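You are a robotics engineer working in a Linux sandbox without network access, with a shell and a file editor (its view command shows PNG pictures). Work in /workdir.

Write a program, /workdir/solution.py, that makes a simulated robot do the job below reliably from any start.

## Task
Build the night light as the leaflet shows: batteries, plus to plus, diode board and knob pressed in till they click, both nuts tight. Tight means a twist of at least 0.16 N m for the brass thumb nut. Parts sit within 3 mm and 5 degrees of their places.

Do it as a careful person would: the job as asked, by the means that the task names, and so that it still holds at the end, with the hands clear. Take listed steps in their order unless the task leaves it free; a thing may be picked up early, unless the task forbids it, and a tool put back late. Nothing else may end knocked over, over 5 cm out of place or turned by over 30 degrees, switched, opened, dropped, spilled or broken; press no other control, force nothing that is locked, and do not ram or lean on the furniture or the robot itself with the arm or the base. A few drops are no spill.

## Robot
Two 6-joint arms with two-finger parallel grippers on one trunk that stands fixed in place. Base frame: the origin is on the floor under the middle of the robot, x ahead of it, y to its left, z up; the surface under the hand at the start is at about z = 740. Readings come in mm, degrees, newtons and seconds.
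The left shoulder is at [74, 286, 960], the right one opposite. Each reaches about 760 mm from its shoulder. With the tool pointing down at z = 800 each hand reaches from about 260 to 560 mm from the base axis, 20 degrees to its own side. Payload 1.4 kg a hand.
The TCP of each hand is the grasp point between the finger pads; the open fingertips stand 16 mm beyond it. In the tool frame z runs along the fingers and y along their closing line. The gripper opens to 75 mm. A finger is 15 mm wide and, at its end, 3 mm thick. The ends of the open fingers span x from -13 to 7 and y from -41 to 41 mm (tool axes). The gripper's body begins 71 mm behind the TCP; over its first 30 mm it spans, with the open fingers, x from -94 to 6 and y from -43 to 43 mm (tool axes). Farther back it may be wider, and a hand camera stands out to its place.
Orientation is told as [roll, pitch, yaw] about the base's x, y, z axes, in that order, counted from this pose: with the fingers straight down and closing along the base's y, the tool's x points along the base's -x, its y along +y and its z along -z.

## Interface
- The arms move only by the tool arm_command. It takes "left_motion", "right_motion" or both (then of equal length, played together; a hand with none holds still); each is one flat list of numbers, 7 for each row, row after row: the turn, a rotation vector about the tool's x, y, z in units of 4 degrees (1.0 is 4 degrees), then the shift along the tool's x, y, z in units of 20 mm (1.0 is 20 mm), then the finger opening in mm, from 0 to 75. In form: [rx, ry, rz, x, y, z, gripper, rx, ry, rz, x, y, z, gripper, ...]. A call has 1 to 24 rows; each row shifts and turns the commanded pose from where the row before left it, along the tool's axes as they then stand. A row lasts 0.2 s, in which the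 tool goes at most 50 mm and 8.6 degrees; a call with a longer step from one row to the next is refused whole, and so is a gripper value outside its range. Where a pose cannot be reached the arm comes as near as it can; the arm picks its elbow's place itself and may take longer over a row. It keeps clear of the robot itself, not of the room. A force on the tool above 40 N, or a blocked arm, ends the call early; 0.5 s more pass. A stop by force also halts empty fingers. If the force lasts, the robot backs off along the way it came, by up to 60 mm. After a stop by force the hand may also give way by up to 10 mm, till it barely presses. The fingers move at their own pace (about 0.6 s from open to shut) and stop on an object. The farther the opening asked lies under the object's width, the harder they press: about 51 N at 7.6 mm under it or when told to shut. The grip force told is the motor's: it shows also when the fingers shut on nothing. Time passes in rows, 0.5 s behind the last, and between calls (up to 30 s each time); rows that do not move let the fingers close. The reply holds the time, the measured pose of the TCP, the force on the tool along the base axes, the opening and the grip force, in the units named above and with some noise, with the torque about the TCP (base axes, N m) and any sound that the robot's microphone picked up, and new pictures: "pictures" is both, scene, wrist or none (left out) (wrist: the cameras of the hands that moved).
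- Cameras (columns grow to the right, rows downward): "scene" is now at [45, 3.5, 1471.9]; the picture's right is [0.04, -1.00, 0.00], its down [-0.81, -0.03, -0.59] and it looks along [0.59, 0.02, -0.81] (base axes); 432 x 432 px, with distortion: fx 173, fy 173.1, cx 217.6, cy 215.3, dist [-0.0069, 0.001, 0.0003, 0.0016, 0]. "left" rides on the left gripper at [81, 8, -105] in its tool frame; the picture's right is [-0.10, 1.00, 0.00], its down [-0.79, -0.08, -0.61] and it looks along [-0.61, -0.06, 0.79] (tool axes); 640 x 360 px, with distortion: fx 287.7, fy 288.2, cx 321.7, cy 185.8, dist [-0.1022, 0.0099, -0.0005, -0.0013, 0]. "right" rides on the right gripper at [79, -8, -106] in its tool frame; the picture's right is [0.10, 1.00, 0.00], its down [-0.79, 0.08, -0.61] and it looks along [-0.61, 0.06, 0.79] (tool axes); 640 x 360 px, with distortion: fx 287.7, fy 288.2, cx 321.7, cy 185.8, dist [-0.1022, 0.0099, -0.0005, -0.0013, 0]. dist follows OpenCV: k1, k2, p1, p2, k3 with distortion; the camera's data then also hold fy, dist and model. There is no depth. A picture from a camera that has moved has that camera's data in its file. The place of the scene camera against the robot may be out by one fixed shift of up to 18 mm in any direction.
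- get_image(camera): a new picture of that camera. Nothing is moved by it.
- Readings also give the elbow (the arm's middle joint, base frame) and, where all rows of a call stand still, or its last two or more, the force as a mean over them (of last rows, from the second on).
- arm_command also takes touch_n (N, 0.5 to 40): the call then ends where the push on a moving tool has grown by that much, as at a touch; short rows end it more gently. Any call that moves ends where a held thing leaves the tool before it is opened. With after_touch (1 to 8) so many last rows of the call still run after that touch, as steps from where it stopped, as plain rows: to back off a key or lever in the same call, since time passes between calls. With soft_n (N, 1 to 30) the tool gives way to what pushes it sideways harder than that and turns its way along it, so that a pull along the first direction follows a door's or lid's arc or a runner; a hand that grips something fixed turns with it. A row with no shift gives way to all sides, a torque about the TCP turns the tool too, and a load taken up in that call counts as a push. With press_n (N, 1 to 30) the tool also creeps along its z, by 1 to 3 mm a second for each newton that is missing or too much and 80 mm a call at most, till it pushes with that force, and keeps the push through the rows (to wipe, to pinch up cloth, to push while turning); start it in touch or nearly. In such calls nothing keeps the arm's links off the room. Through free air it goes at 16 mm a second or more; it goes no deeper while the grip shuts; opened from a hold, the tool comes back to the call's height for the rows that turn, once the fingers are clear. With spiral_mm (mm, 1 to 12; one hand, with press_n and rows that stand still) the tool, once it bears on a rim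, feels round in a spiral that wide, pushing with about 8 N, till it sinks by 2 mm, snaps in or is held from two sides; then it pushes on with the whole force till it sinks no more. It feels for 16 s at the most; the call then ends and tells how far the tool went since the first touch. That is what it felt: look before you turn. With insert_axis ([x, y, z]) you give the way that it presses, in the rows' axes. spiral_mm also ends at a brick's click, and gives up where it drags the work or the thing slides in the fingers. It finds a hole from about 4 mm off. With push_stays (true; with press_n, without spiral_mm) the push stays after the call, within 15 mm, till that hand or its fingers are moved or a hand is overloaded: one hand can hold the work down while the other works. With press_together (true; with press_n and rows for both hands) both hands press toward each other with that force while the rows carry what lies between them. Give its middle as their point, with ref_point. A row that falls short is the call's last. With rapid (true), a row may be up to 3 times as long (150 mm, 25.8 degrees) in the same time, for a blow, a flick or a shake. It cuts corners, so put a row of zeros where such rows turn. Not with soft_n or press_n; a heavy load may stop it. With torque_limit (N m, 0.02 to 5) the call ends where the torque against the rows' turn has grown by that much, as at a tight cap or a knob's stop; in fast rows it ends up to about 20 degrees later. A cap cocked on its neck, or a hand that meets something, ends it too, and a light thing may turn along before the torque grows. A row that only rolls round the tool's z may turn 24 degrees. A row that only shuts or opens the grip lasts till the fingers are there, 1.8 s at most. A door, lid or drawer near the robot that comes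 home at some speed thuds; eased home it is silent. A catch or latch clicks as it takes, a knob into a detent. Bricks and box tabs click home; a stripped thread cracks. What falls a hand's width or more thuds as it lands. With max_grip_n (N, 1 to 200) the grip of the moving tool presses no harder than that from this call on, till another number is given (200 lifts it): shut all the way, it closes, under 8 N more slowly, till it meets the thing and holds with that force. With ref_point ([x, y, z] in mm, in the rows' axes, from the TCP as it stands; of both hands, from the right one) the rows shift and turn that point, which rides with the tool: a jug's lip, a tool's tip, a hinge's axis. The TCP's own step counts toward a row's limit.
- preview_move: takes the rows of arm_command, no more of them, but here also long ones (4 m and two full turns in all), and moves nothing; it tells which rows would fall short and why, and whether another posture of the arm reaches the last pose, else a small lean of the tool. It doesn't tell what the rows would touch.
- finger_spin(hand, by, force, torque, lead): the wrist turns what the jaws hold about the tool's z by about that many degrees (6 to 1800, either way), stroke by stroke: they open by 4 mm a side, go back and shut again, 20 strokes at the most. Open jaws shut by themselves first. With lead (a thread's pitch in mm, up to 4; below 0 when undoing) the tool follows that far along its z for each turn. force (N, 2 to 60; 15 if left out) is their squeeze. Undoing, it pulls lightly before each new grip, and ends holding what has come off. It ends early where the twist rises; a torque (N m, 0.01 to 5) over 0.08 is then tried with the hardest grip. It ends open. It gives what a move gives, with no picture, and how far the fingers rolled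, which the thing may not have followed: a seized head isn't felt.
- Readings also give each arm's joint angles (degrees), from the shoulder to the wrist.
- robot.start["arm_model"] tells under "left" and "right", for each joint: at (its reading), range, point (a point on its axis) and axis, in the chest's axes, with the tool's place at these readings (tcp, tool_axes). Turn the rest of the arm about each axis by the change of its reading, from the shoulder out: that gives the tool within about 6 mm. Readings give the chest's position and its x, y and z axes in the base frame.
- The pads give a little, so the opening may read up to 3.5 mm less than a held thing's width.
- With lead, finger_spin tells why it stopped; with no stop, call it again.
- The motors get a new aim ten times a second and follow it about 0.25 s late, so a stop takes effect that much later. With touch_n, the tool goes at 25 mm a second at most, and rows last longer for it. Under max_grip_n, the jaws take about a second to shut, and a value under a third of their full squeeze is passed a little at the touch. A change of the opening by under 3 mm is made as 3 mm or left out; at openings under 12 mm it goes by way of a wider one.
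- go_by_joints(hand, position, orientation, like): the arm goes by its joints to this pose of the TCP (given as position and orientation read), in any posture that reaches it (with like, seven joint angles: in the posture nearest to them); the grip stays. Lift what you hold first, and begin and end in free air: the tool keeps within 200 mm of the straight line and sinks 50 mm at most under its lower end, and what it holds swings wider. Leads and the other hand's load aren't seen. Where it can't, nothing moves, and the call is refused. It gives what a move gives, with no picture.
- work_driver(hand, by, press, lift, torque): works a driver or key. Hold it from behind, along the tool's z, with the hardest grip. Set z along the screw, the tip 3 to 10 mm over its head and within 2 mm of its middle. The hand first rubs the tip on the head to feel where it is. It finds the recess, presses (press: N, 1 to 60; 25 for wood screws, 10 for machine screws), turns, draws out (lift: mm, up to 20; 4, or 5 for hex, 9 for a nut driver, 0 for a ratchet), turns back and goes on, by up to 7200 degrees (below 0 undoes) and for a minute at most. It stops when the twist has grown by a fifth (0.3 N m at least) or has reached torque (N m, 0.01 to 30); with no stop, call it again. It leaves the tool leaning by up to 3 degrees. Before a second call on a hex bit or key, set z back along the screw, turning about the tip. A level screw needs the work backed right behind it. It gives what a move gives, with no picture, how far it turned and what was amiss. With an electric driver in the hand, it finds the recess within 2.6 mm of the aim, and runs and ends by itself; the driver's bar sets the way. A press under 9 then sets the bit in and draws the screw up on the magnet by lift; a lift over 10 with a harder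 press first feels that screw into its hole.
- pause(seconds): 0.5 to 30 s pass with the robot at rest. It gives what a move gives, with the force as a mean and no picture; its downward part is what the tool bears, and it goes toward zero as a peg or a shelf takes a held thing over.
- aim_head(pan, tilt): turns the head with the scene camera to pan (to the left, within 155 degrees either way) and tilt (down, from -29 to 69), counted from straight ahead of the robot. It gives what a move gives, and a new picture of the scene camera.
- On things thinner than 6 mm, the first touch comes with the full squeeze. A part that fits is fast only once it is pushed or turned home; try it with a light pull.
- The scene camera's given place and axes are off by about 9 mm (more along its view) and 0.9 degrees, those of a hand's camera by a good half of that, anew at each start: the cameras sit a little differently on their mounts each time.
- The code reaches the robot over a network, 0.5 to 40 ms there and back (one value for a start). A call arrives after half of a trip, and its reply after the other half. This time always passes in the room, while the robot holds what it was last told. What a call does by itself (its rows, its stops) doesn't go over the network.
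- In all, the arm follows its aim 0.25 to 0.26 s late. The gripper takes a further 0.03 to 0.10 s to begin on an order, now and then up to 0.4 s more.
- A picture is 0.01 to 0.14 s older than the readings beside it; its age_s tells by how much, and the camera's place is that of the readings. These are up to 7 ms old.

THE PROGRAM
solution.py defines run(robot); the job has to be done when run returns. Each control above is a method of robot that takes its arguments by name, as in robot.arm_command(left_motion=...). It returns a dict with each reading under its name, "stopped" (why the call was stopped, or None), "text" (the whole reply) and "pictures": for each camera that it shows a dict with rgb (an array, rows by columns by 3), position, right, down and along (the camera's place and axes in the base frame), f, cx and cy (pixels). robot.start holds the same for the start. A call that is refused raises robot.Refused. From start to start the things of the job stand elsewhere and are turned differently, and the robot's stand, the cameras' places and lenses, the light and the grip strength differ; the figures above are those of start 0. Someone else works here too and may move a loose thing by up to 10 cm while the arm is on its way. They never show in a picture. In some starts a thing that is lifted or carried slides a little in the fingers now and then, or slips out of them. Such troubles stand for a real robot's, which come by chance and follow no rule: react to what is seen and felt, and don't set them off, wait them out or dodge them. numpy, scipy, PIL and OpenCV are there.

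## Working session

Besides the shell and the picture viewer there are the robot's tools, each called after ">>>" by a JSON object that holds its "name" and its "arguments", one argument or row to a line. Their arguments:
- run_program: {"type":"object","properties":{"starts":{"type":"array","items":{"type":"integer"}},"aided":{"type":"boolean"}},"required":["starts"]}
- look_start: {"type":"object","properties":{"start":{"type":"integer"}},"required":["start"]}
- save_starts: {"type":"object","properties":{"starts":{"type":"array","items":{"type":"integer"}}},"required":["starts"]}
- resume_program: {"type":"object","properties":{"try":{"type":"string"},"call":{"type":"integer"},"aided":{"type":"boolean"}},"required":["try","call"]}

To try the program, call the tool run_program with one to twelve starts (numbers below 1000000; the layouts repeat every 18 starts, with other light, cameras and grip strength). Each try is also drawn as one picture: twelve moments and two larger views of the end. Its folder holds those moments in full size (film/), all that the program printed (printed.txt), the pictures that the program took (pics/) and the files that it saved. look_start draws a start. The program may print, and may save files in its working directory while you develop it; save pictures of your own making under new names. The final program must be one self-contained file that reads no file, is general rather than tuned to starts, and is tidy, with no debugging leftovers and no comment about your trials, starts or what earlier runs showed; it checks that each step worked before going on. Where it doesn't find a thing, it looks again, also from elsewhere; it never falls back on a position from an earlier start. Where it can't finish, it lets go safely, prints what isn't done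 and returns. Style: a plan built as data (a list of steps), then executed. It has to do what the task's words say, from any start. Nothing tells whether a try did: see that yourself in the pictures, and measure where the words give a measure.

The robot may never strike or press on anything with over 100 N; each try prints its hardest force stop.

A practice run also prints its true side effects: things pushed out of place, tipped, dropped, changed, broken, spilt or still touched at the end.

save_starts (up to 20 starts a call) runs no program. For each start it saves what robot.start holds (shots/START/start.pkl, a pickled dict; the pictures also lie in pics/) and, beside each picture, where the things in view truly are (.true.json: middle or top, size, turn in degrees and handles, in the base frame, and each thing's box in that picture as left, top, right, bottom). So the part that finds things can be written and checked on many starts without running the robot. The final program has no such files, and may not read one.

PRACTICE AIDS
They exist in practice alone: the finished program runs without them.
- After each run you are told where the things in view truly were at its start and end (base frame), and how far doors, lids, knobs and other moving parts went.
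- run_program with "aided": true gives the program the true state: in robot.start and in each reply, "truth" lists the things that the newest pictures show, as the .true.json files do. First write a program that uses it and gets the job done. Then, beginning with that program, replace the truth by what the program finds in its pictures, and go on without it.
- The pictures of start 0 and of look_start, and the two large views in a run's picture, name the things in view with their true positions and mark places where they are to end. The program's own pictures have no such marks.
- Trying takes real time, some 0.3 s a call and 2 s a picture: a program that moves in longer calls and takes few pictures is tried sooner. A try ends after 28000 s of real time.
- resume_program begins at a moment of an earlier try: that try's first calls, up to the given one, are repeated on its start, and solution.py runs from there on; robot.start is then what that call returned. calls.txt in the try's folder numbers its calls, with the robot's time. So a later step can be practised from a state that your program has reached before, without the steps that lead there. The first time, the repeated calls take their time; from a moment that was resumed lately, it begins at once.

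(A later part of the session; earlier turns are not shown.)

```bash
cd /workdir; cat src/m5_arm.py src/m6_planner.py src/m7_search.py
```

```text
# -------------------------------------------------------------------- arms

class Arm(ArmModel):
    """Drives one arm in joint space, making up for its calibration errors and its friction."""

    def __init__(self, robot, belief, side):
        super().__init__(belief, side, robot.start, robot.start["pictures"][side])
        self.robot, self.reply = robot, robot.start
        self.command, self.grip, self.load, self.adrift = self.motors.copy(), 75.0, None, True
        self.droop = np.array([0.0, -0.3, 0.25, -0.2, 0.0, 0.0])
        self.friction = np.array([0.35, 1.3, 0.9, 1.1, 1.15, 0.95])
        self.kick = np.array([self.friction * 1.5] * 2)
        self.heard, self.parked, self.grasp = "", False, None

    def anchor(self):
        """Makes the robot's commanded pose known again. The hand has to be in free air."""
        self.take_reading(self.reply)
        self.reply = self.robot.go_by_joints(hand=self.side, position=list(self.reply[self.side + "_position"]),
                                             orientation=list(self.reply[self.side + "_orientation"]))
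        self.command, self.adrift = self.motors.copy(), False
        self.take_reading(self.reply)

    def motors_for(self, joints):
        return joints - self.bias(joints - self.errors[self.OFFSET])

    def room(self, T, sink=10.0):
        """Degrees left to the nearest joint limit, or to the stand, at tool poses of any leading shape."""
        motors = joints_for(self.sign, T) - self.bias(self.motors)
        return np.fmin(joint_room(motors), stand_gap(self.sign, motors, sink) / 2)

    def play(self, commands, grip=None, picture=False, **options):
        """Sends joint commands as rows; one row each, unless the step is too long for one."""
        self.grip = self.grip if grip is None else float(np.clip(grip, 0, 75))
        rows, last, longest = [], self.command, 3 if options.get("rapid") else 1
        for command in np.clip(commands, JOINT_LOW - (5, 8, 12, 1.7, 5, 1.7), JOINT_HIGH + (5, 4, 5, 1.7, 5, 1.7)):
            for count in itertools.count(1):
                poses = chain(self.sign, np.linspace(last, command, count + 1))[0]
                steps = np.array([to_twist(inverse(a) @ b) for a, b in zip(poses, poses[1:])])
                if (np.linalg.norm(steps.reshape(-1, 2, 3), axis=2) < np.array([48, 8.4]) * longest).all():
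                    break
            rows += [[*(step[3:] / 4), *(step[:3] / 20), self.grip] for step in steps]
            last = command
        for first in range(0, len(rows), 24):
            motion = [float(v) for row in rows[first:first + 24] for v in row]
            shot = "wrist" if picture and first + 24 >= len(rows) else "none"
            self.reply = self.robot.arm_command(**{self.side + "_motion": motion}, pictures=shot, **options)
            self.heard += self.reply["text"]
            if self.reply["stopped"] or "out of reach" in self.reply["text"]:
                self.lose_command()
                raise Trouble(f"the {self.side} arm has stopped short: {self.reply['stopped'] or 'out of reach'}")
        self.command = last
        self.take_reading(self.reply, self.command - self.droop)

    def lose_command(self):
        self.take_reading(self.reply)
        self.command, self.adrift = self.motors.copy(), True

    def follow(self, path, extra=0, learn=True, **options):
        """Follows true joint angles, leading each joint by its friction. Extra is added to the commands."""
        targets = np.array([self.motors_for(q) for q in path])
        commands, last, way = [], self.motors - self.BACKLASH * self.lag, np.zeros(6)
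        run = np.zeros(6)
        for target in targets:
            step = target - last
            moving = abs(step) > 0.06
            run = np.where(moving, np.where(step * way > 0, run, 0) + abs(step), run)
            way, last = np.where(moving, np.sign(step), way), np.where(moving, target, last)
            held = np.where(way == 0, self.motors, target + self.BACKLASH * way)
            commands.append(held + self.droop + self.friction * way)
        if self.load and self.load.kind is BASE:
            extra = np.array([self.bearing(q, chain(self.sign, q)[0][:3, 3], (0, 0, BASE_WEIGHT)) for q in path])
        commands = np.array(commands) + extra
        self.play([*commands, commands[-1]], **options)
        if learn:
            miss = np.where(run > 0.4, np.clip(held - self.motors, -0.8, 0.8), 0)
            self.droop += 0.5 * miss
            self.friction += 0.15 * miss * way

    def straight(self, goal, step=10.0, start=None):
        """True joint angles along a straight line of the tool."""
        start = self.pose if start is None else start
        twist = to_twist(inverse(start) @ goal)
        count = int(max(np.linalg.norm(twist[:3]), np.linalg.norm(twist[3:]) * 4) / step) + 1
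        path = joints_for(self.sign, np.array([start @ from_twist(twist * (k + 1) / count) for k in range(count)]))
        if joint_room(path - self.bias(self.motors)).min() < -1.5:
            raise Trouble(f"the {self.side} arm does not reach that far")
        return path

    def glide(self, goal, step=10.0, **options):
        self.follow(self.straight(goal, step), **options)

    def resting(self):
        """The command under which the joints stay where they are without any strain."""
        return self.motors + self.droop

    def nudge(self, change, **options):
        """Moves joints by fractions of a degree with one short pulse, and learns how hard that has to be."""
        way = np.sign(change) * (abs(change) > 0.035)
        size, index = np.minimum(abs(change), 0.6), ((way > 0).astype(int), np.arange(6))
        rest, before = self.resting(), self.motors
        self.play([rest + way * (self.kick[index] + 1.8 * size), rest], rapid=True, **options)
        self.kick[index] += abs(way) * 1.3 * np.clip(size - way * (self.motors - before), -0.3, 0.25)
        self.kick = np.clip(self.kick, 0.7 * self.friction, 2.6 * self.friction)

    def correction(self, points, targets, joints):
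        """The change of some joints that takes points of the tool to targets, and the miss that would be left."""
        _, origins, axes = chain(self.sign, self.joints)
        J = RAD * np.cross(axes, points[:, None] - origins).transpose(0, 2, 1) * np.isin(np.arange(6), joints)
        rise = float(1 in joints)
        A = np.r_[J[:, :2].reshape(-1, 6), rise * J[:, 2].mean(0)[None]]
        wanted = np.r_[(targets - points)[:, :2].ravel(), rise * (targets - points)[:, 2].mean()]
        change = np.linalg.solve(A.T @ A + np.diag([1e-3, 1e-3, 1e-3, 0.02, 0.02, 0.05]), A.T @ wanted)
        return change, np.linalg.norm(J[:, :2, 3:] @ change[3:], axis=1).max()

    def set_grip(self, opening, **options):
        self.play([self.command] * 2, grip=opening, **options)

    def shut(self, force):
        """Shuts the fingers with at most so much force, and waits for them."""
        self.play([self.resting()] * 2, grip=0, max_grip_n=force)
        for _ in range(4):
            before = self.opening
            self.set_grip(0)
            if abs(before - self.opening) < 0.5 and self.reply[self.side + "_grip_force"] > min(force / 2, 20):
                break

    def bearing(self, joints, point, force):
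        """What to add to the joint commands for the tool to press with a force at a point."""
        return joint_torques(self.sign, joints, point, np.asarray(force, float)) / STIFFNESS


# ---------------------------------------------------------------- planning

TIP = np.array([1.5, 0.0, 16.3])
RELAY_COST = 7.0
WALL = Kind("leaflet", [], [box((0, 300), (-900, 900), (0, 400))])


def hand_spheres(opening):
    """Centres and radii of spheres that cover the hand, in the tool's frame."""
    spheres = []
    for z, back, thick in ((14.8, -3, 3), (9, -8, 4.2), (1, -15, 5.5), (-10, -25, 7.5), (-22, -36, 11), (-36, -50, 17)):
        radius = thick / 2
        for x in np.linspace(7 - radius, back + radius * 0.4, int((7 - back) / (thick + 1)) + 2):
            spheres += [(x, way * (opening / 2 + radius), z, radius) for way in (1, -1)]
    wide = max(50, opening / 2 + 28) - 17
    spheres += [(x, y, -66, 19) for x in (-82, -58, -34, -10) for y in np.linspace(-wide, wide, 5)]
    spheres += [(-44, 0, z, 32) for z in (-100, -130)] + [(-44, 0, -180, 52), (80, 0, -107, 28), (30, 0, -118, 14)]
    return np.array(spheres)


def load_spheres(kind, in_tool, pitch=12):
    """Spheres that cover a held part, in the tool's frame."""
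    spheres = []
    for low, high in kind.solids:
        radius = min(high - low) / 2
        ticks = [np.linspace(a + radius, b - radius, int((b - a - 2 * radius) / pitch + 0.99) + 1) for a, b in zip(low, high)]
        spheres += [(*moved(in_tool, p), radius) for p in itertools.product(*ticks)]
    return np.array(spheres)


def clearance(tools, spheres, things, table=True):
    """For each tool pose, the least gap between the spheres and the things or the table."""
    tools = np.reshape(tools, (-1, 4, 4))
    centres = spheres[:, :3] @ tools[:, :3, :3].transpose(0, 2, 1) + tools[:, None, :3, 3]
    gaps = centres[..., 2] - TABLE_Z if table else np.full(centres.shape[:2], 99.0)
    for thing in things:
        if thing.known:
            local = moved(inverse(thing.pose), centres)
            solids = thing.kind.solids
            near = (np.maximum(solids[:, 0].min(0) - local, local - solids[:, 1].max(0)).max(-1) < spheres[:, 3] + 30)
            outside = np.maximum(solids[:, 0] - local[near][:, None], local[near][:, None] - solids[:, 1])
            gap = np.linalg.norm(np.maximum(outside, 0), axis=-1) + np.minimum(outside.max(-1), 0)
            gaps[near] = np.minimum(gaps[near], gap.min(-1, initial=99))
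    return np.minimum((gaps - spheres[:, 3]).min(1), 30)


def between(start, goal, step=1.0):
    """Joint angles from one posture to another, about 30 mm or 7 degrees times step apart."""
    count = int((abs(goal - start) / (3.5, 4, 5, 6, 7, 7.5)).max() / step) + 1
    return np.linspace(start, goal, count + 1)[1:]


def raised(sign, joints, height):
    """A posture with the tool so much higher, drawn back and tipped outward as far as need be."""
    tool = chain(sign, joints)[0]
    outward = unit((tool[:3, 3] - shoulder(sign)) * (1, 1, 0))
    for effort in range(12):
        T = shifted(tool, (0, 0, height) - outward * 8 * effort)
        T[:3, :3] = pose(turn=np.cross(outward, (0, 0, 2.5 * effort)))[:3, :3] @ T[:3, :3]
        q = joints_for(sign, T)
        if joint_room(q) > 4:
            return q
    return joints


def route(arm, goal, things):
    """A path of true joint angles to the goal that keeps the hand and its load clear."""
    spheres = hand_spheres(max(arm.opening, arm.grip))
    if arm.load:
        spheres = np.r_[spheres, load_spheres(arm.load.kind, arm.load.local)]
    things = [thing for thing in things if thing is not arm.load]
    start, best = arm.joints, None
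    ends = chain(arm.sign, np.array([start, goal]))[0]
    end_gaps = clearance(ends, spheres, things)
    for up, down in sorted(itertools.product((0, 30, 70, 120, 180), repeat=2), key=sum):
        corners = [start, raised(arm.sign, start, up), raised(arm.sign, goal, down), goal]
        legs = [(a, b) for a, b in zip(corners, corners[1:]) if abs(a - b).max() > 0.01] or [(start, goal)]
        path = np.concatenate([between(a, b, 0.5) for a, b in legs])
        tools = chain(arm.sign, path)[0]
        away = np.linalg.norm(tools[:, None, :3, 3] - ends[:, :3, 3], axis=2)
        wanted = np.minimum((end_gaps - 2 + 0.2 * away).min(1), 25)
        spare = (clearance(tools, spheres, things) - wanted).min()
        spare = min(spare, 5 * stand_gap(arm.sign, path - arm.bias(arm.motors), 8).min())
        if best is None or spare > best[0]:
            best = spare, legs
        if spare >= 0:
            break
    if best[0] < -15:
        raise Trouble(f"there is no free way for the {arm.side} arm")
    return np.concatenate([between(a, b, 0.8 if arm.load else 1.0) for a, b in best[1]])


class Grasp:
    """A pose of the tool in a part's frame, with the part's width between the pads.

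    The part is drawn out upward, or along the fingers if slanted. Only exact grasps serve to seat it.
    """

    def __init__(self, tip, yaw, tilt, width, cost=0.0, lean=0.0, exact=True, slanted=False):
        lifted = np.add(tip, (0, 0, 5.4 * abs(np.sin(tilt * RAD))))
        self.square = at(*lifted, yaw) @ DOWN @ ry(tilt) @ pose(-TIP)
        self.tool = at(*lifted, yaw) @ rx(lean) @ DOWN @ ry(tilt) @ pose(-TIP)
        self.away = -self.tool[:3, 2] if slanted else np.array([0.0, 0, 1])
        self.width, self.exact, self.lean = width, exact, lean
        self.cost = cost + abs(tilt) / 12 + (tilt / 30) ** 2 + abs(lean) / 2

    def bearing(self, point):
        """The angle from the fingers' direction at which the hand's camera sees a point of the part."""
        x, _, z = moved(inverse(self.tool), point) - (80, 0, -105)
        return np.arctan2(-x, z) / RAD


def grasps_for(kind):
    """All the ways in which a kind of part may be taken."""
    sides, tilts = (0, 180), (0, -10, 10, -20, 20, -30, 30, -40, 40)
    if kind is BASE:
        return [Grasp((x, 0, SLATE_TOP + 1), yaw, tilt, 58, abs(x) / 10) for x in (0, -15, 15) for yaw in sides for tilt in tilts]
    if kind in LAYERS:
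        grasps = [Grasp((x, 0, 2), yaw, tilt, 58, abs(x) / 40)
                  for x in (0, -40, 40, -55, 55, -70, 70, -85, 85, -100, 100) for yaw in sides for tilt in tilts]
        for grasp in grasps:
            bearing = min((grasp.bearing((x, 0, LAYER)) for x in (-POST_X, POST_X)), key=lambda angle: abs(angle - 28))
            grasp.exact = 9 < bearing < 51 and abs(grasp.tool[0, 3]) < 95
            grasp.cost += 2.5 * (bearing > 35)
        grasps += [Grasp((x, 0, 2), yaw, tilt, 58, 2 + abs(x) / 20, lean, exact=False)
                   for x in (0, -50, 50) for yaw in sides for tilt in tilts[:5] for lean in (-9, 9)]
        if kind is not TOP:
            grasps += [Grasp((x, y, 2), yaw, tilt, 25, 4 + abs(y) / 10, exact=False, slanted=True)
                       for x in (-104.5, 104.5) for y in (0, -12, 12) for yaw in (-90, 90) for tilt in tilts + (-50, 50)]
        return grasps
    if kind is DIODE:
        return [Grasp((x, 0, 2.5), yaw, tilt, 42, abs(x) / 10, exact=abs(x) < 20)
                for x in (0, -12, 12, -35, 35) for yaw in sides for tilt in tilts]
    if kind is BATTERY:
        return [Grasp((x, 0, -3.5), yaw, tilt, 14, abs(x) / 20, exact=abs(x) < 18)
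                for x in (0, -13, 13, -20, 20) for yaw in sides for tilt in tilts]
    if kind in (NUT, KNOB):
        height, width, steepest = (4, 23.5, 0) if kind is NUT else (2.5, 20, 20)
        return [Grasp((0, 0, height), yaw, tilt, width, exact=abs(tilt) <= steepest, slanted=abs(tilt) > 20)
                for yaw in range(0, 360, 15) for tilt in tilts + (-48, 48)]
    top = kind.solids[:, 1, 2].max()
    return [Grasp((0, 0, top - (17 if abs(lean) < 5 else 12)), yaw, tilt, 4, lean=lean)
            for yaw in sides for tilt in tilts[:7] for lean in (0, -3, 3, -6, 6, -9, 9, -12, 12, -16, 16)]


def approach(part_pose, grasp, tool, distances):
    """Tool poses at some distances from a grasp, along its way in."""
    return np.array([part_pose @ shifted(tool, grasp.away * d) for d in distances])


def reach_costs(arm, poses, grasps, placing, lift=28):
    """For each pose of a part and each grasp, the cost of being near the arm's limits; infinite beyond them."""
    tools = np.array([grasp.square if placing else grasp.tool for grasp in grasps])
    above = tools.copy()
    above[:, :3, 3] += [grasp.away * lift for grasp in grasps]
    poses = np.reshape(poses, (-1, 1, 4, 4))
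    room = np.minimum(arm.room(poses @ tools, 50 if placing else 10), arm.room(poses @ above))
    return np.where(room > 3, 0.3 * np.maximum(14 - room, 0), np.inf)


def crowding(part_pose, grasp, tool, gap, things):
    """The cost of the open hand being near other things on its way to a grasp; infinite if it hits them."""
    tools = approach(part_pose, grasp, tool, (2.5, 14, 28))
    spare = clearance(tools, hand_spheres(min(grasp.width + 2 * gap, 75)), things).min()
    return np.inf if spare < -3 else max(3 - spare, 0) + 6 * max(0.5 - spare, 0)


class Move:
    """One carry: who takes a part how, how wide the fingers open for it, and where it goes."""

    def __init__(self, arm, grasp, gap, goal, cost, final=True):
        self.arm, self.grasp, self.gap, self.goal, self.cost, self.final = arm, grasp, gap, goal, cost, final


class Planner:
    """Finds the carry that takes a part to one of its goals, or to a spot from which it can get there."""

    def __init__(self, arms, part, things):
        self.arms, self.part = arms, part
        self.others = [thing for thing in things if thing is not part]
        self.grasps = grasps_for(part.kind)
        self.exact = np.array([0 if grasp.exact else np.inf for grasp in self.grasps])
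        self.own = np.array([grasp.cost for grasp in self.grasps])
        self.gaps = np.zeros((len(arms), len(self.grasps)))
        self.taking = np.array([reach_costs(arm, part.pose, self.grasps, False)[0] for arm in arms]) + self.own
        around = things if part.kind is BASE else self.others
        for a, g in np.argwhere(np.isfinite(self.taking)):
            cost, self.gaps[a, g] = min((crowding(part.pose, self.grasps[g], self.grasps[g].tool, gap, around) + extra, gap)
                                        for gap, extra in ((8, 0), (5, 1), (3.2, 3)))
            self.taking[a, g] += cost

    def reach(self, poses, lift=28):
        return np.array([reach_costs(arm, poses, self.grasps, True, lift) for arm in self.arms])

    def placing(self, goals, lift, extra):
        """Costs by arm, goal and grasp, with the clearance at the goals."""
        costs = self.reach(goals, lift) + self.exact + extra
        for n, g in np.argwhere(np.isfinite(costs).any(0)):
            costs[:, n, g] += crowding(goals[n], self.grasps[g], self.grasps[g].square, 2, self.others)
        return costs

    def move(self, costs, goals, final):
        a, n, g = np.unravel_index(costs.argmin(), costs.shape)
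        return Move(self.arms[a], self.grasps[g], self.gaps[a, g], goals[n], costs[a, n, g], final)

    def plan(self, goals, lift, extra, spots):
        """Spots is called for the poses in which the part could be laid down on the way."""
        placing = self.placing(goals, lift, extra)
        best = self.move(self.taking[:, None] + placing, goals, True)
        if best.cost > RELAY_COST:
            spots = spots()
            reach = self.reach(spots)
            first = self.taking[:, None] + reach
            second = (reach + self.own + placing.min(1)[:, None]).min((0, 2))
            detour = np.linalg.norm(spots[:, :3, 3] - (self.part.position + goals[0][:3, 3]) / 2, axis=1) / 200
            totals = first.min((0, 2)) + second + detour + RELAY_COST
            for n in totals.argsort()[:200]:
                if not totals[n] < best.cost:
                    break
                move = self.move(first[:, n:n + 1], spots[n:n + 1], False)
                if crowding(spots[n], move.grasp, move.grasp.square, 5, self.others) < 1:
                    best, best.cost = move, totals[n]
        if not np.isfinite(best.cost):
            raise Trouble(f"no arm can take the {self.part.name} to its place")
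        return best


# --------------------------------------------------------------- searching

SEARCH_X, SEARCH_Y, CELL, TILE = np.arange(0, 900, 2.0), np.arange(-840, 840, 2.0), 2.0, 60
PANE_SLOTS = [at(x, y, 6) for x in (-66, 62) for y in (20, 95)]


def edge_maps(view, height, colours, pool):
    """For each colour and each of 16 outward directions, how well the top view shows such an edge."""
    grid = np.stack(np.meshgrid(SEARCH_X, SEARCH_Y, [height], indexing="ij"), -1)[:, :, 0]
    eye, pixels = view.source.camera[:3, 3], view.pixels(grid)
    seen = (sample(view.free, pixels) > 0) & view.shows(pixels) & (np.linalg.norm(grid - eye, axis=2) < 1.7 * (eye[2] - height))
    top, maps = sample(view.smooth, pixels), []
    for colour in colours:
        slopes = [cv2.Sobel(top @ colour.astype(np.float32), cv2.CV_32F, dx, 1 - dx, scale=1 / 8) for dx in (0, 1)]
        for angle in np.arange(16) * np.pi / 8:
            c, s = np.float32(np.cos(angle)), np.float32(np.sin(angle))
            fall = np.maximum(-c * slopes[0] - s * slopes[1] - abs(c * slopes[1] - s * slopes[0]), 0)
            fall = cv2.dilate(fall / (fall + 5) * seen, np.ones((2 * pool + 1,) * 2))
            maps.append(np.where(seen, fall, np.float32(0.25))[::pool, ::pool])
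    return np.array(maps), seen[::pool, ::pool]


def sightings(view, kind, level):
    """Scores and poses at which a kind of thing, lying flat on a level, matches the picture."""
    size = np.linalg.norm(kind.high[:2])
    pool = 1 + (size > 80) + (size > 150)
    cell, height, eye = CELL * pool, level + min(kind.high[2] - kind.low[2], 16) / 2, view.source.camera[:3, 3]
    colours = np.unique(np.concatenate([kind.edges(np.array([x, 0, 300])) for x in (-300, 300)])[:, 9:], axis=0)
    maps, seen = edge_maps(view, height, colours, pool)
    pad = int(size / cell) + 12
    maps, found = np.pad(maps, ((0, 0), (pad, pad + TILE), (pad, pad + TILE)), constant_values=0.25), []
    near = cv2.dilate(seen.astype(np.uint8), np.ones((pad // 2,) * 2))
    for i, j in itertools.product(range(int(160 / cell), int(760 / cell), TILE), range(0, seen.shape[1], TILE)):
        if not near[i:i + TILE, j:j + TILE].any():
            continue
        corner = np.array([SEARCH_X[0] + i * cell, SEARCH_Y[0] + j * cell])
        middle, yaws, scores = corner + TILE * cell / 2, range(0, 1 if kind.spins == 2 else 360, 4 if size > 40 else 10), []
        for yaw in yaws:
            T = at(*middle, level - kind.low[2], yaw)
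            edges = kind.edges(moved(inverse(T), eye))
            edges = edges[np.linspace(0, len(edges) - 1, 70).astype(int)]
            points, outward = moved(T, edges[:, :3]), edges[:, 6:9] @ T[:3, :3].T
            points = eye + (points - eye) * ((height - eye[2]) / (points[:, 2:] - eye[2]))
            cells = ((points[:, :2] - middle) / cell).round().astype(int).clip(-pad, pad) + (pad + i, pad + j)
            layers = 16 * (edges[:, 9:] @ colours.T).argmax(1) + np.round(np.arctan2(outward[:, 1], outward[:, 0]) * 8 / np.pi) % 16
            scores.append(sum(maps[k, a:a + TILE, b:b + TILE] for k, (a, b) in zip(layers.astype(int), cells)) / len(edges))
        best, turns = np.max(scores, 0), np.argmax(scores, 0)
        for a, b in np.argwhere((best == cv2.dilate(best, np.ones((11, 11)))) & (best > 0.36)):
            found.append((best[a, b], at(*(corner + cell * np.array([a, b])), level - kind.low[2], yaws[turns[a, b]])))
    return found
```

```bash
cd /workdir; cat src/m8_job.py src/m9_plan.py src/z_debug.py
```

```text
# --------------------------------------------------------------- the bench

UP = np.array([0.0, 0.0, 1.0])
ON_TABLE = np.array([1, 1, 0.03, 0.01, 0.01, 0.5])


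class Seat:
    """Where a part belongs on the base.

    It may be turned by any of the turns. It meets its guides at the given points of its own,
    drop millimetres above its place. It is on them once the force has sunk it by the catch.
    """

    def __init__(self, place, turns, drop, guides, catch=3.0, force=4.0):
        self.places, self.guides = [place @ rz(turn) for turn in turns], np.array(guides, float)
        self.drop, self.catch, self.force = drop, catch, force


class Bench:
    """The robot, what it believes about the things on the table, and its basic skills."""

    def __init__(self, robot):
        self.robot, self.belief = robot, Belief()
        self.arms = [Arm(robot, self.belief, side) for side in ("left", "right")]
        kinds = (BASE, PANE_BOARD, FRAME_BOARD, TOP, WALNUT_FRAME, WHITE_FRAME, ORANGE_PANE, GREEN_PANE, BLUE_PANE,
                 DIODE, BATTERY, BATTERY, NUT, NUT, KNOB, WALL)
        self.things = [Thing(self.belief, kind) for kind in kinds]
        self.base, self.edge = self.things[0], None

    def all_of(self, *kinds):
        return [thing for thing in self.things if thing.kind in kinds]

    def fitted(self):
        return [thing for thing in self.things if thing.holder is self.base]

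    # ---- looking

    def view(self, arm):
        if not arm.reply.get("pictures", {}).get(arm.side):
            arm.reply["pictures"] = self.robot.get_image(camera=arm.side)["pictures"]
        return View(arm, arm.reply["pictures"][arm.side], self.things)

    def track(self, view, thing, *args, **options):  # dbg
        seen = view.track(thing, *args, **options)  # dbg
        note(f"    [{self.robot.n}] {thing.name} {seen} {view.last}")  # dbg
        return seen  # dbg

    def look_at_base(self, arm):
        """Updates the base, the parts on it and the part in the hand."""
        view = self.view(arm)
        if self.base is not arm.load and self.track(view, self.base, ON_TABLE * 8) is False:
            raise Trouble("the base is not where it was", self.base)
        for diode in self.all_of(DIODE):
            if diode.holder is self.base and diode.known:
                view.track(diode, least=0.7)
        if arm.load:
            self.look_at_load(arm, view)

    def look_at_load(self, arm, view, first=False):
        slip = (3, 0.3, 4, 0, 0, 0) if arm.load.kind.spins == 2 else (5, 0.5, 5, 2, 8, 2)
        if self.track(view, arm.load, slip, arm.pose @ pose(TIP), 0.5, not first) is False:
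            raise Trouble(f"the {arm.load.name} does not sit in the hand as it should", arm.load)

    # ---- moving

    def travel(self, arm, goal, **options):
        """Goes to a tool pose through free air, with the other hand out of the way."""
        for other in self.arms:
            if other is not arm and not other.parked:
                self.park(other)
        if arm.adrift:
            arm.anchor()
        if arm.room(goal) < 0:
            raise Trouble(f"the {arm.side} arm does not reach that far")
        arm.parked = False
        arm.follow(route(arm, joints_for(arm.sign, goal), self.things), **options)

    def park(self, arm):
        if arm.adrift:
            arm.anchor()
        arm.follow(route(arm, joints_for(arm.sign, at(270, arm.sign * 420, 950, arm.sign * 30) @ DOWN), self.things))
        arm.parked = True

    def gaze(self, arm, target, distance, turn=0):
        """A tool pose from which the camera sees a point from about so far, or None."""
        outward = target - shoulder(arm.sign)
        heading = np.arctan2(outward[1], outward[0]) / RAD
        for lean, swing in itertools.product((0, 12, 24, 36), (0, 25, -25)):
            T = rz(heading) @ ry(-lean) @ rz(turn + swing) @ DOWN
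            T = shifted(T, target - moved(T @ arm.eye, unit((0, -0.3, 1)) * distance))
            if arm.room(T) > 5 and clearance(T, hand_spheres(75), self.things)[0] > 20:
                return T
        return None

    def spots(self, part):
        """Poses in which a part could be laid down with room around it."""
        height = TABLE_Z - part.kind.solids[:, 0, 2].min()
        yaws = (0, 7, 15) if part.kind.spins == 2 else range(0, 360, 30)
        yaws = range(0, 360, 60) if part.kind.spins == 2 else yaws
        spots = np.array([at(x, y, height, yaw) for x in np.arange(self.edge + 25, 540, 25)
                          for y in range(-450, 451, 30) for yaw in yaws])
        corners = np.array(list(itertools.product(*np.array([part.kind.solids[:, 0].min(0), part.kind.solids[:, 1].max(0)]).T)))
        spots = spots[(spots[:, 0, :3] @ corners.T + spots[:, 0, 3:]).min(1) > self.edge + 12]
        others = [thing for thing in self.things if thing is not part]
        spheres = load_spheres(part.kind, np.eye(4), 25)
        spots = spots[clearance(spots, spheres, others, table=False) > 18]
        if part.kind in LAYERS:
            board = self.all_of(FRAME_BOARD)[0]
            rails = np.array([board.pose @ at(0, y, RAIL_TOP, yaw) for y in range(-90, 91, 10) for yaw in (0, 180)])
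            spots = np.r_[spots, rails[clearance(rails, spheres, [t for t in others if t is not board], table=False) > 14]]
        return spots

    # ---- taking and leaving

    def steer(self, arm, points, targets, joints, tolerance, tries=8):
        """Nudges the wrist till points of the tool lie over their targets. Both are functions of the belief."""
        for _ in range(tries):
            change, miss = arm.correction(points(), targets(), joints)
            if miss < tolerance:
                break
            arm.nudge(change * (0, 0, 0, 1, 1, 1))
        note(f"    steer {_} miss {miss:.2f} {change}")  # dbg
        return _ > 0

    def take(self, part, move):
        """Grips a part and lifts it."""
        arm, grasp = move.arm, move.grasp

        def above(distance):
            return approach(part.pose, grasp, grasp.tool, [distance])[0]
        opening = min(grasp.width + 2 * move.gap, 75)
        self.travel(arm, above(45 if arm.room(above(45)) > 3 else 28), grip=max(opening, 45), picture=True)
        for distance in (18, 0):
            view = self.view(arm)
            before = part.pose
            if not self.track(view, part, (8, 8, 2, 3, 3, 5)):
                raise Trouble(f"the {part.name} is not where it was", part)
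            if np.linalg.norm(before[:3, 3] - part.position) > 15:
                raise Trouble(f"the {part.name} has been moved")
            if distance == 0:
                tip = moved(grasp.tool, [TIP])
                self.steer(arm, lambda: moved(arm.pose, [TIP]), lambda: moved(part.pose, tip + grasp.away * distance_to(arm, part, grasp)),
                           (3, 4), 0.35 * move.gap, 3)
            arm.glide(above(distance), step=6, grip=opening, picture=distance > 0)
        for _ in range(2):
            if abs(distance_to(arm, part, grasp)) > 1.2:
                arm.glide(above(0))
        note("    grasp err", to_twist(inverse(above(0)) @ arm.pose))  # dbg
        arm.shut(12 if abs(grasp.lean) > 4 and grasp.width < 6 else 200)
        if abs(arm.opening - grasp.width + 1) > 3 + abs(grasp.lean) / 5:
            raise Trouble(f"the fingers have not closed on the {part.name}", part)
        self.attach(arm, part, grasp)
        arm.glide(shifted(arm.pose, part.pose[:3, :3] @ grasp.away * 26), step=7, picture=True)
        if grasp.lean:
            arm.shut(200)
        self.look_at_load(arm, self.view(arm), first=True)
        note("    in hand", to_twist(part.local @ grasp.square), arm.opening, arm.reply[arm.side + "_ft_force"])  # dbg

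    def attach(self, arm, part, grasp):
        """The pads centre the part and square it up; along the pads it stays as it lay."""
        tip = pose(TIP)
        slip = to_twist(inverse(arm.pose @ tip) @ part.pose @ grasp.tool @ tip)
        round_one = part.kind.spins == 2
        held = arm.pose @ tip @ from_twist(slip * (1, 0, 1, 0.3, 1, 0)) @ inverse(grasp.square @ tip)
        sigma = (0.8, 0.35, 0.6) + ((0.5, 0.5, 0.1) if round_one else (1.2 + abs(grasp.lean) / 3, 1.2, 0.7))
        part.put(held, sigma, arm, arm.pose @ tip)
        arm.load, arm.grasp = part, grasp

    def tool_for(self, arm, goal, height=0.0):
        return shifted(goal, UP * height) @ inverse(arm.load.local)

    def let_go(self, arm, place, sigma, holder=None, gap=4.0):
        """Opens the fingers and draws back from a part that now stands at the given place."""
        part, grasp = arm.load, arm.grasp
        arm.play([arm.resting()] * 2)
        arm.set_grip(grasp.width + 2 * gap)
        arm.load = None
        part.put(place, sigma, holder)
        away = place[:3, :3] @ grasp.away
        arm.glide(shifted(arm.pose, away * 26), step=7, picture=True)

    def lay_down(self, arm, goal):
        """Sets the held part down on the table."""
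        part = arm.load
        self.travel(arm, self.tool_for(arm, goal, 22), picture=True)
        self.look_at_load(arm, self.view(arm))
        arm.glide(self.tool_for(arm, goal, 6), step=6)
        arm.glide(self.tool_for(arm, goal, -4), step=4, learn=False)
        place = at(*part.position[:2], goal[2, 3], yaw_of(part.pose))
        self.let_go(arm, place, ON_TABLE * 2 + (0, 0, 0.3, 0, 0, 0), gap=6)
        self.track(self.view(arm), part, ON_TABLE * 8)

    def carry(self, part, goals, lift=28, extra=0):
        """Takes a part in a grip that serves one of the goals, by way of other spots if need be."""
        for _ in range(3):
            move = Planner(self.arms, part, self.things).plan(goals(), lift, extra, lambda: self.spots(part))
            note(f"  {part.name}: {move.arm.side} cost {move.cost:.1f} final {move.final} gap {move.gap} tool {to_twist(move.grasp.tool @ DOWN)} goal {to_twist(move.goal)}")  # dbg
            self.take(part, move)
            if move.final:
                return move
            self.lay_down(move.arm, move.goal)
        raise Trouble(f"the {part.name} cannot be brought within reach")

    # ---- seating

    def offset(self, part, place):
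        """How far a part is from its place on the base, in the base's axes."""
        local = inverse(self.base.pose) @ part.pose
        return local[:3, 3] - place[:3, 3]

    def land(self, arm, seat, place, proof=lambda: True):
        """Lowers the held part onto its guides till it has sunk between them and the proof holds."""
        part = arm.load

        def height():
            return self.offset(part, place)[2] - seat.drop

        def points():
            return moved(part.pose, seat.guides)

        def hover(gap):
            joints = joints_for(arm.sign, self.tool_for(arm, self.base.pose @ place, seat.drop))
            return joints - (0, gap / lever(), 0, 0, 0, 0)

        def lever():
            return RAD * (np.linalg.norm((part.position - shoulder(arm.sign))[:2]) - 20)
        self.travel(arm, self.tool_for(arm, self.base.pose @ place, seat.drop + 18), picture=True)
        self.look_at_base(arm)
        for attempt, aside in enumerate([(0, 0), (0, 0), (0.8, 0), (-0.8, 0), (0, 0.7), (0, -0.7), (0, 0), (1.6, 0), (-1.6, 0)]):
            def targets():
                return moved(self.base.pose @ at(*aside, seat.drop) @ place, seat.guides)
            for _ in range(3):
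                arm.glide(chain(arm.sign, hover(4.5))[0], step=5)
                if 2.5 < height() < 8 and arm.correction(points(), targets(), (1, 3, 4, 5))[1] < 3.5:
                    break
            for _ in range(3):
                self.look_at_base(arm)
                if not self.steer(arm, points, targets, (1, 3, 4, 5), 0.5 if _ else 0.3):
                    break
            note("    hover", self.offset(part, place), height())  # dbg
            rest = arm.resting()
            sink = np.array([0, arm.friction[1] + (height() + 4) / lever(), 0, 0, 0, 0])
            arm.play([rest + sink * share for share in (0.6, 0.75, 0.9, 1, 1)])
            note("    sunk", self.offset(part, place), height(), arm.reply[arm.side + "_ft_force"])  # dbg
            for size in (1.6, 2.4):
                if height() > -seat.catch:
                    self.rub(arm, points().mean(0), seat.force, size)
                    note("    rubbed", self.offset(part, place), height(), arm.reply[arm.side + "_ft_force"])  # dbg
            self.base.loosen(ON_TABLE * 0.3)
            arm.strain(0.1)
            note("    landed", attempt, self.offset(part, place), height(), truth(self, arm, part))  # dbg
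            if height() < -seat.catch and np.linalg.norm(self.offset(part, place)[:2]) < 7 and proof():
                return
            arm.glide(shifted(arm.pose, UP * 9), step=5, learn=False)
        raise Trouble(f"the {part.name} does not find its way into its place")

    def rub(self, arm, point, force, size):
        """Bears down on a point and works the wrist round, by size times its friction."""
        middle = arm.resting() + arm.bearing(arm.joints, point, -UP * force) + arm.friction * (0, 1, 0, 0, 0, 0)
        angles = np.arange(12) * np.pi / 3
        ways = np.c_[np.zeros((12, 3)), np.cos(angles), np.sin(angles), np.cos(1.5 * angles)]
        arm.play([middle, *(middle + arm.friction * ways * size), middle, middle])

    def lower(self, arm, place):
        """Slides the held part down its guides."""
        for _ in range(4):
            height = self.offset(arm.load, place)[2]
            if height < 1.5:
                break
            arm.glide(self.tool_for(arm, self.base.pose @ place, max(height - 22, -3)), step=4, learn=False)
            note("    lowered", self.offset(arm.load, place), arm.reply[arm.side + "_ft_force"])  # dbg

    def press(self, arm, point, forces):
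        """Bears down on a point with growing force till it clicks. Tells whether it did."""
        arm.heard = ""
        for force in forces:
            push = arm.bearing(arm.joints, point, -UP * force)
            lead = arm.friction * np.clip(push / 1.5, -1, 1)
            start, end = arm.command, arm.resting() + push + lead * (0, 1, 0, 0, 0, 0)
            arm.play([*np.linspace(start, end, 4)[1:], end])
            note("    press", force, arm.reply[arm.side + "_ft_force"], arm.pose[:3, 3], sounds(arm))  # dbg
            if "snap" in arm.heard:
                break
        arm.play([*np.linspace(arm.command, arm.resting(), 3)[1:]])
        arm.strain(0.25)
        self.base.loosen(ON_TABLE * 0.7)
        return "snap" in arm.heard


def distance_to(arm, part, grasp):
    """How far the fingertips still are from a grasp, along its way in."""
    return (moved(inverse(part.pose) @ arm.pose, TIP) - moved(grasp.tool, TIP)) @ grasp.away


# ------------------------------------------------------------------- steps

ANY_TURN = range(0, 360, 30)
POSTS = [(-POST_X, 0, 0), (POST_X, 0, 0)]


def fetch(bench, part, seat, extra=0):
    """Takes a part in a grip that serves its seat. Gives the arm and the place chosen."""
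    def goals():
        return np.array([bench.base.pose @ place for place in seat.places])
    move = bench.carry(part, goals, seat.drop + 18, extra)
    return move.arm, min(seat.places, key=lambda place: abs(bench.base.pose @ place - move.goal).sum())


def leave(bench, arm, place, gap=4.0):
    """Lets go of a seated part and looks at it."""
    part = arm.load
    bench.let_go(arm, bench.base.pose @ place, (0.4, 0.4, 0.4, 0.4, 0.3, 0.3), bench.base, gap)
    bench.base.loosen(ON_TABLE * 0.5)
    if part.kind in LAYERS:
        bench.base.kind, part.known = STAGES[LAYERS.index(part.kind) + 1], False
    bench.look_at_base(arm)
    if part.known:
        bench.track(bench.view(arm), part, (4, 2, 6, 5, 8, 3), bench.base.pose @ place)
    note("  left", bench.offset(part, place), tilt_of(part.local), truth(bench, arm, part))  # dbg


def stack(bench, part, seat):
    arm, place = fetch(bench, part, seat)
    bench.land(arm, seat, place)
    bench.lower(arm, place)
    leave(bench, arm, place)


def click_in(bench, part, seat):
    arm, place = fetch(bench, part, seat)
    bench.land(arm, seat, place)
    bench.press(arm, moved(bench.base.pose @ place, (0, 0, 0)), (4, 8, 12, 17, 22, 28))
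    bench.look_at_base(arm)
    note("  pressed", bench.offset(part, place), truth(bench, arm, part))  # dbg
    leave(bench, arm, place, 2 if part.kind is BATTERY else 4)


def seat_of_pane(y):
    return Seat(at(SLOT_X, y, DECK + 3 * LAYER - 18), (0,), 18, [(-39, 0, 0), (39, 0, 0)])


def seat_of_layer(count, turns, top=POST_TOP):
    return Seat(at(z=DECK + count * LAYER), turns, top - DECK - count * LAYER, POSTS, top - POST_TOP + 3)


def seat_of_battery(y):
    return Seat(at(CLIP_X, y, CLIP_FLOOR + 7), (0,), 10.3, [(-25, 0, -7), (25, 0, -7)], 1.8)


def seat_of_nut(x):
    return Seat(at(x, 0, DECK + 3 * LAYER), ANY_TURN, POST_TOP - DECK - 3 * LAYER, [(0, 0, 0)], -1.5, 2)


DIODE_SEAT = Seat(at(SLOT_X, 0, DECK), (0, 180), 8.5, [(-35, 0, 0), (35, 0, 0)], force=6)
KNOB_SEAT = Seat(at(SHAFT_X, 0, 45.5), ANY_TURN, 9.5, [(0, 0, 0)])


# ---- development only
import pickle as _pickle, traceback as _tb, re as _re, sys as _sys
np.set_printoptions(precision=2, suppress=True, linewidth=200)
_notes = open('notes.txt', 'w')
def note(*a): print(*a, file=_notes, flush=True)
_FULL = {'base': 'night light base', 'white frame': 'white acrylic frame', 'top plate': 'slotted top plate', 'knob': 'dimmer knob', 'battery': 'blue battery', 'nut': 'brass thumb nut', 'orange pane': 'orange acrylic pane', 'green pane': 'green acrylic pane', 'blue pane': 'blue acrylic pane'}
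def truth(b, a, part):
    if not b.robot.truth: return ''
    if not a.reply.get('pictures'): a.play([a.command], picture=True)
    T = b.robot.truth
    c = [t for t in T if t['name'] == _FULL.get(part.name, part.name)]; B = b.robot.true_base
    if not c or B is None: return ''
    t = min(c, key=lambda t: np.linalg.norm(np.array(t['centre']) - part.position))
    return f"TRUE {moved(inverse(at(*B['centre'][:2], 743, B['yaw'])), t['centre'])} yaw {wrapped(t['yaw'] - B['yaw'])} tilt {t['tilt']} base {B['centre']} {B['yaw']}"
def sounds(a): return [l for l in a.reply['text'].split('\n') if not _re.match(r'(left|right|time|chest|head)', l)]
def snapshot(b, name):
    arms = [{k: v for k, v in a.__dict__.items() if k not in ('robot', 'belief', 'reply', 'load', 'heard')} for a in b.arms]
    things = [(t.local, t.known, None if t.holder is None else (b.things + b.arms).index(t.holder)) for t in b.things]
    for a in arms: a['grasp'] = a['grasp'] and a['grasp'].__dict__
    _pickle.dump((b.belief.P, arms, things, {k: v for k, v in b.__dict__.items() if k in ('edge',)}), open(f'snap{b.robot.n + b.robot.first}.pkl', 'wb')); note('SNAP', b.robot.n + b.robot.first, name, max(a.reply['time_s'] for a in b.arms))
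def restore(robot, path):
    P, arms, things, rest = _pickle.load(open(path, 'rb')); robot.first = int(path.split('snap')[-1][:-4]); st = robot.start
    robot.start = dict(st, pictures={s: dict(position=[0, 0, 0], right=[1, 0, 0], down=[0, 1, 0], along=[0, 0, 1]) for s in ('left', 'right')}); b = Bench(robot); b.belief.P[:] = P; b.__dict__.update(rest)
    for a, d in zip(b.arms, arms):
        a.__dict__.update(d); a.reply = dict(st, pictures={})
        if a.grasp: g = Grasp((0, 0, 0), 0, 0, 0); g.__dict__.update(a.grasp); a.grasp = g
    for t, (l, k, h) in zip(b.things, things):
        t.local, t.known, t.holder = l, k, None if h is None else (b.things + b.arms)[h]
        if t.holder in b.arms: t.holder.load = t
        if t.holder is b.base and t.kind in LAYERS: t.known = False
    b.base.kind = STAGES[sum(t.holder is b.base and t.kind in LAYERS for t in b.things)]
    return b
class Recorder:
    def __init__(s, robot):
        s._r, s.start, s.Refused, s.log, s.truth, s.n, s.first, s.true_base = robot, robot.start, robot.Refused, [], [], 0, 0, None
        s._note('start', {}, robot.start)
    def _note(s, name, kw, r):
        c = {k: v for k, v in r.items() if k != 'pictures'}
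        c['pictures'] = {k: dict(p, rgb=cv2.imencode('.png', p['rgb'], [cv2.IMWRITE_PNG_COMPRESSION, 1])[1].tobytes()) for k, p in (r.get('pictures') or {}).items()}
        s.log.append((name, kw, c)); s.n = len(s.log) - 1
        if r.get('truth'):
            s.truth = r['truth']; s.true_base = ([t for t in s.truth if t['name'] == 'night light base'] or [s.true_base])[0]
    def __getattr__(s, name):
        def call(**kw):
            try: r = getattr(s._r, name)(**kw)
            except s.Refused as e:
                s.log.append((name, kw, str(e))); s.n += 1; raise
            s._note(name, kw, r); return r
        return call
_run = run
def run(robot):
    rec = Recorder(robot)
    try: _run(rec)
    except Exception: note(_tb.format_exc()); print('EXC', _tb.format_exc()[-300:])
    finally: _pickle.dump(rec.log, open('log.pkl', 'wb'))
```

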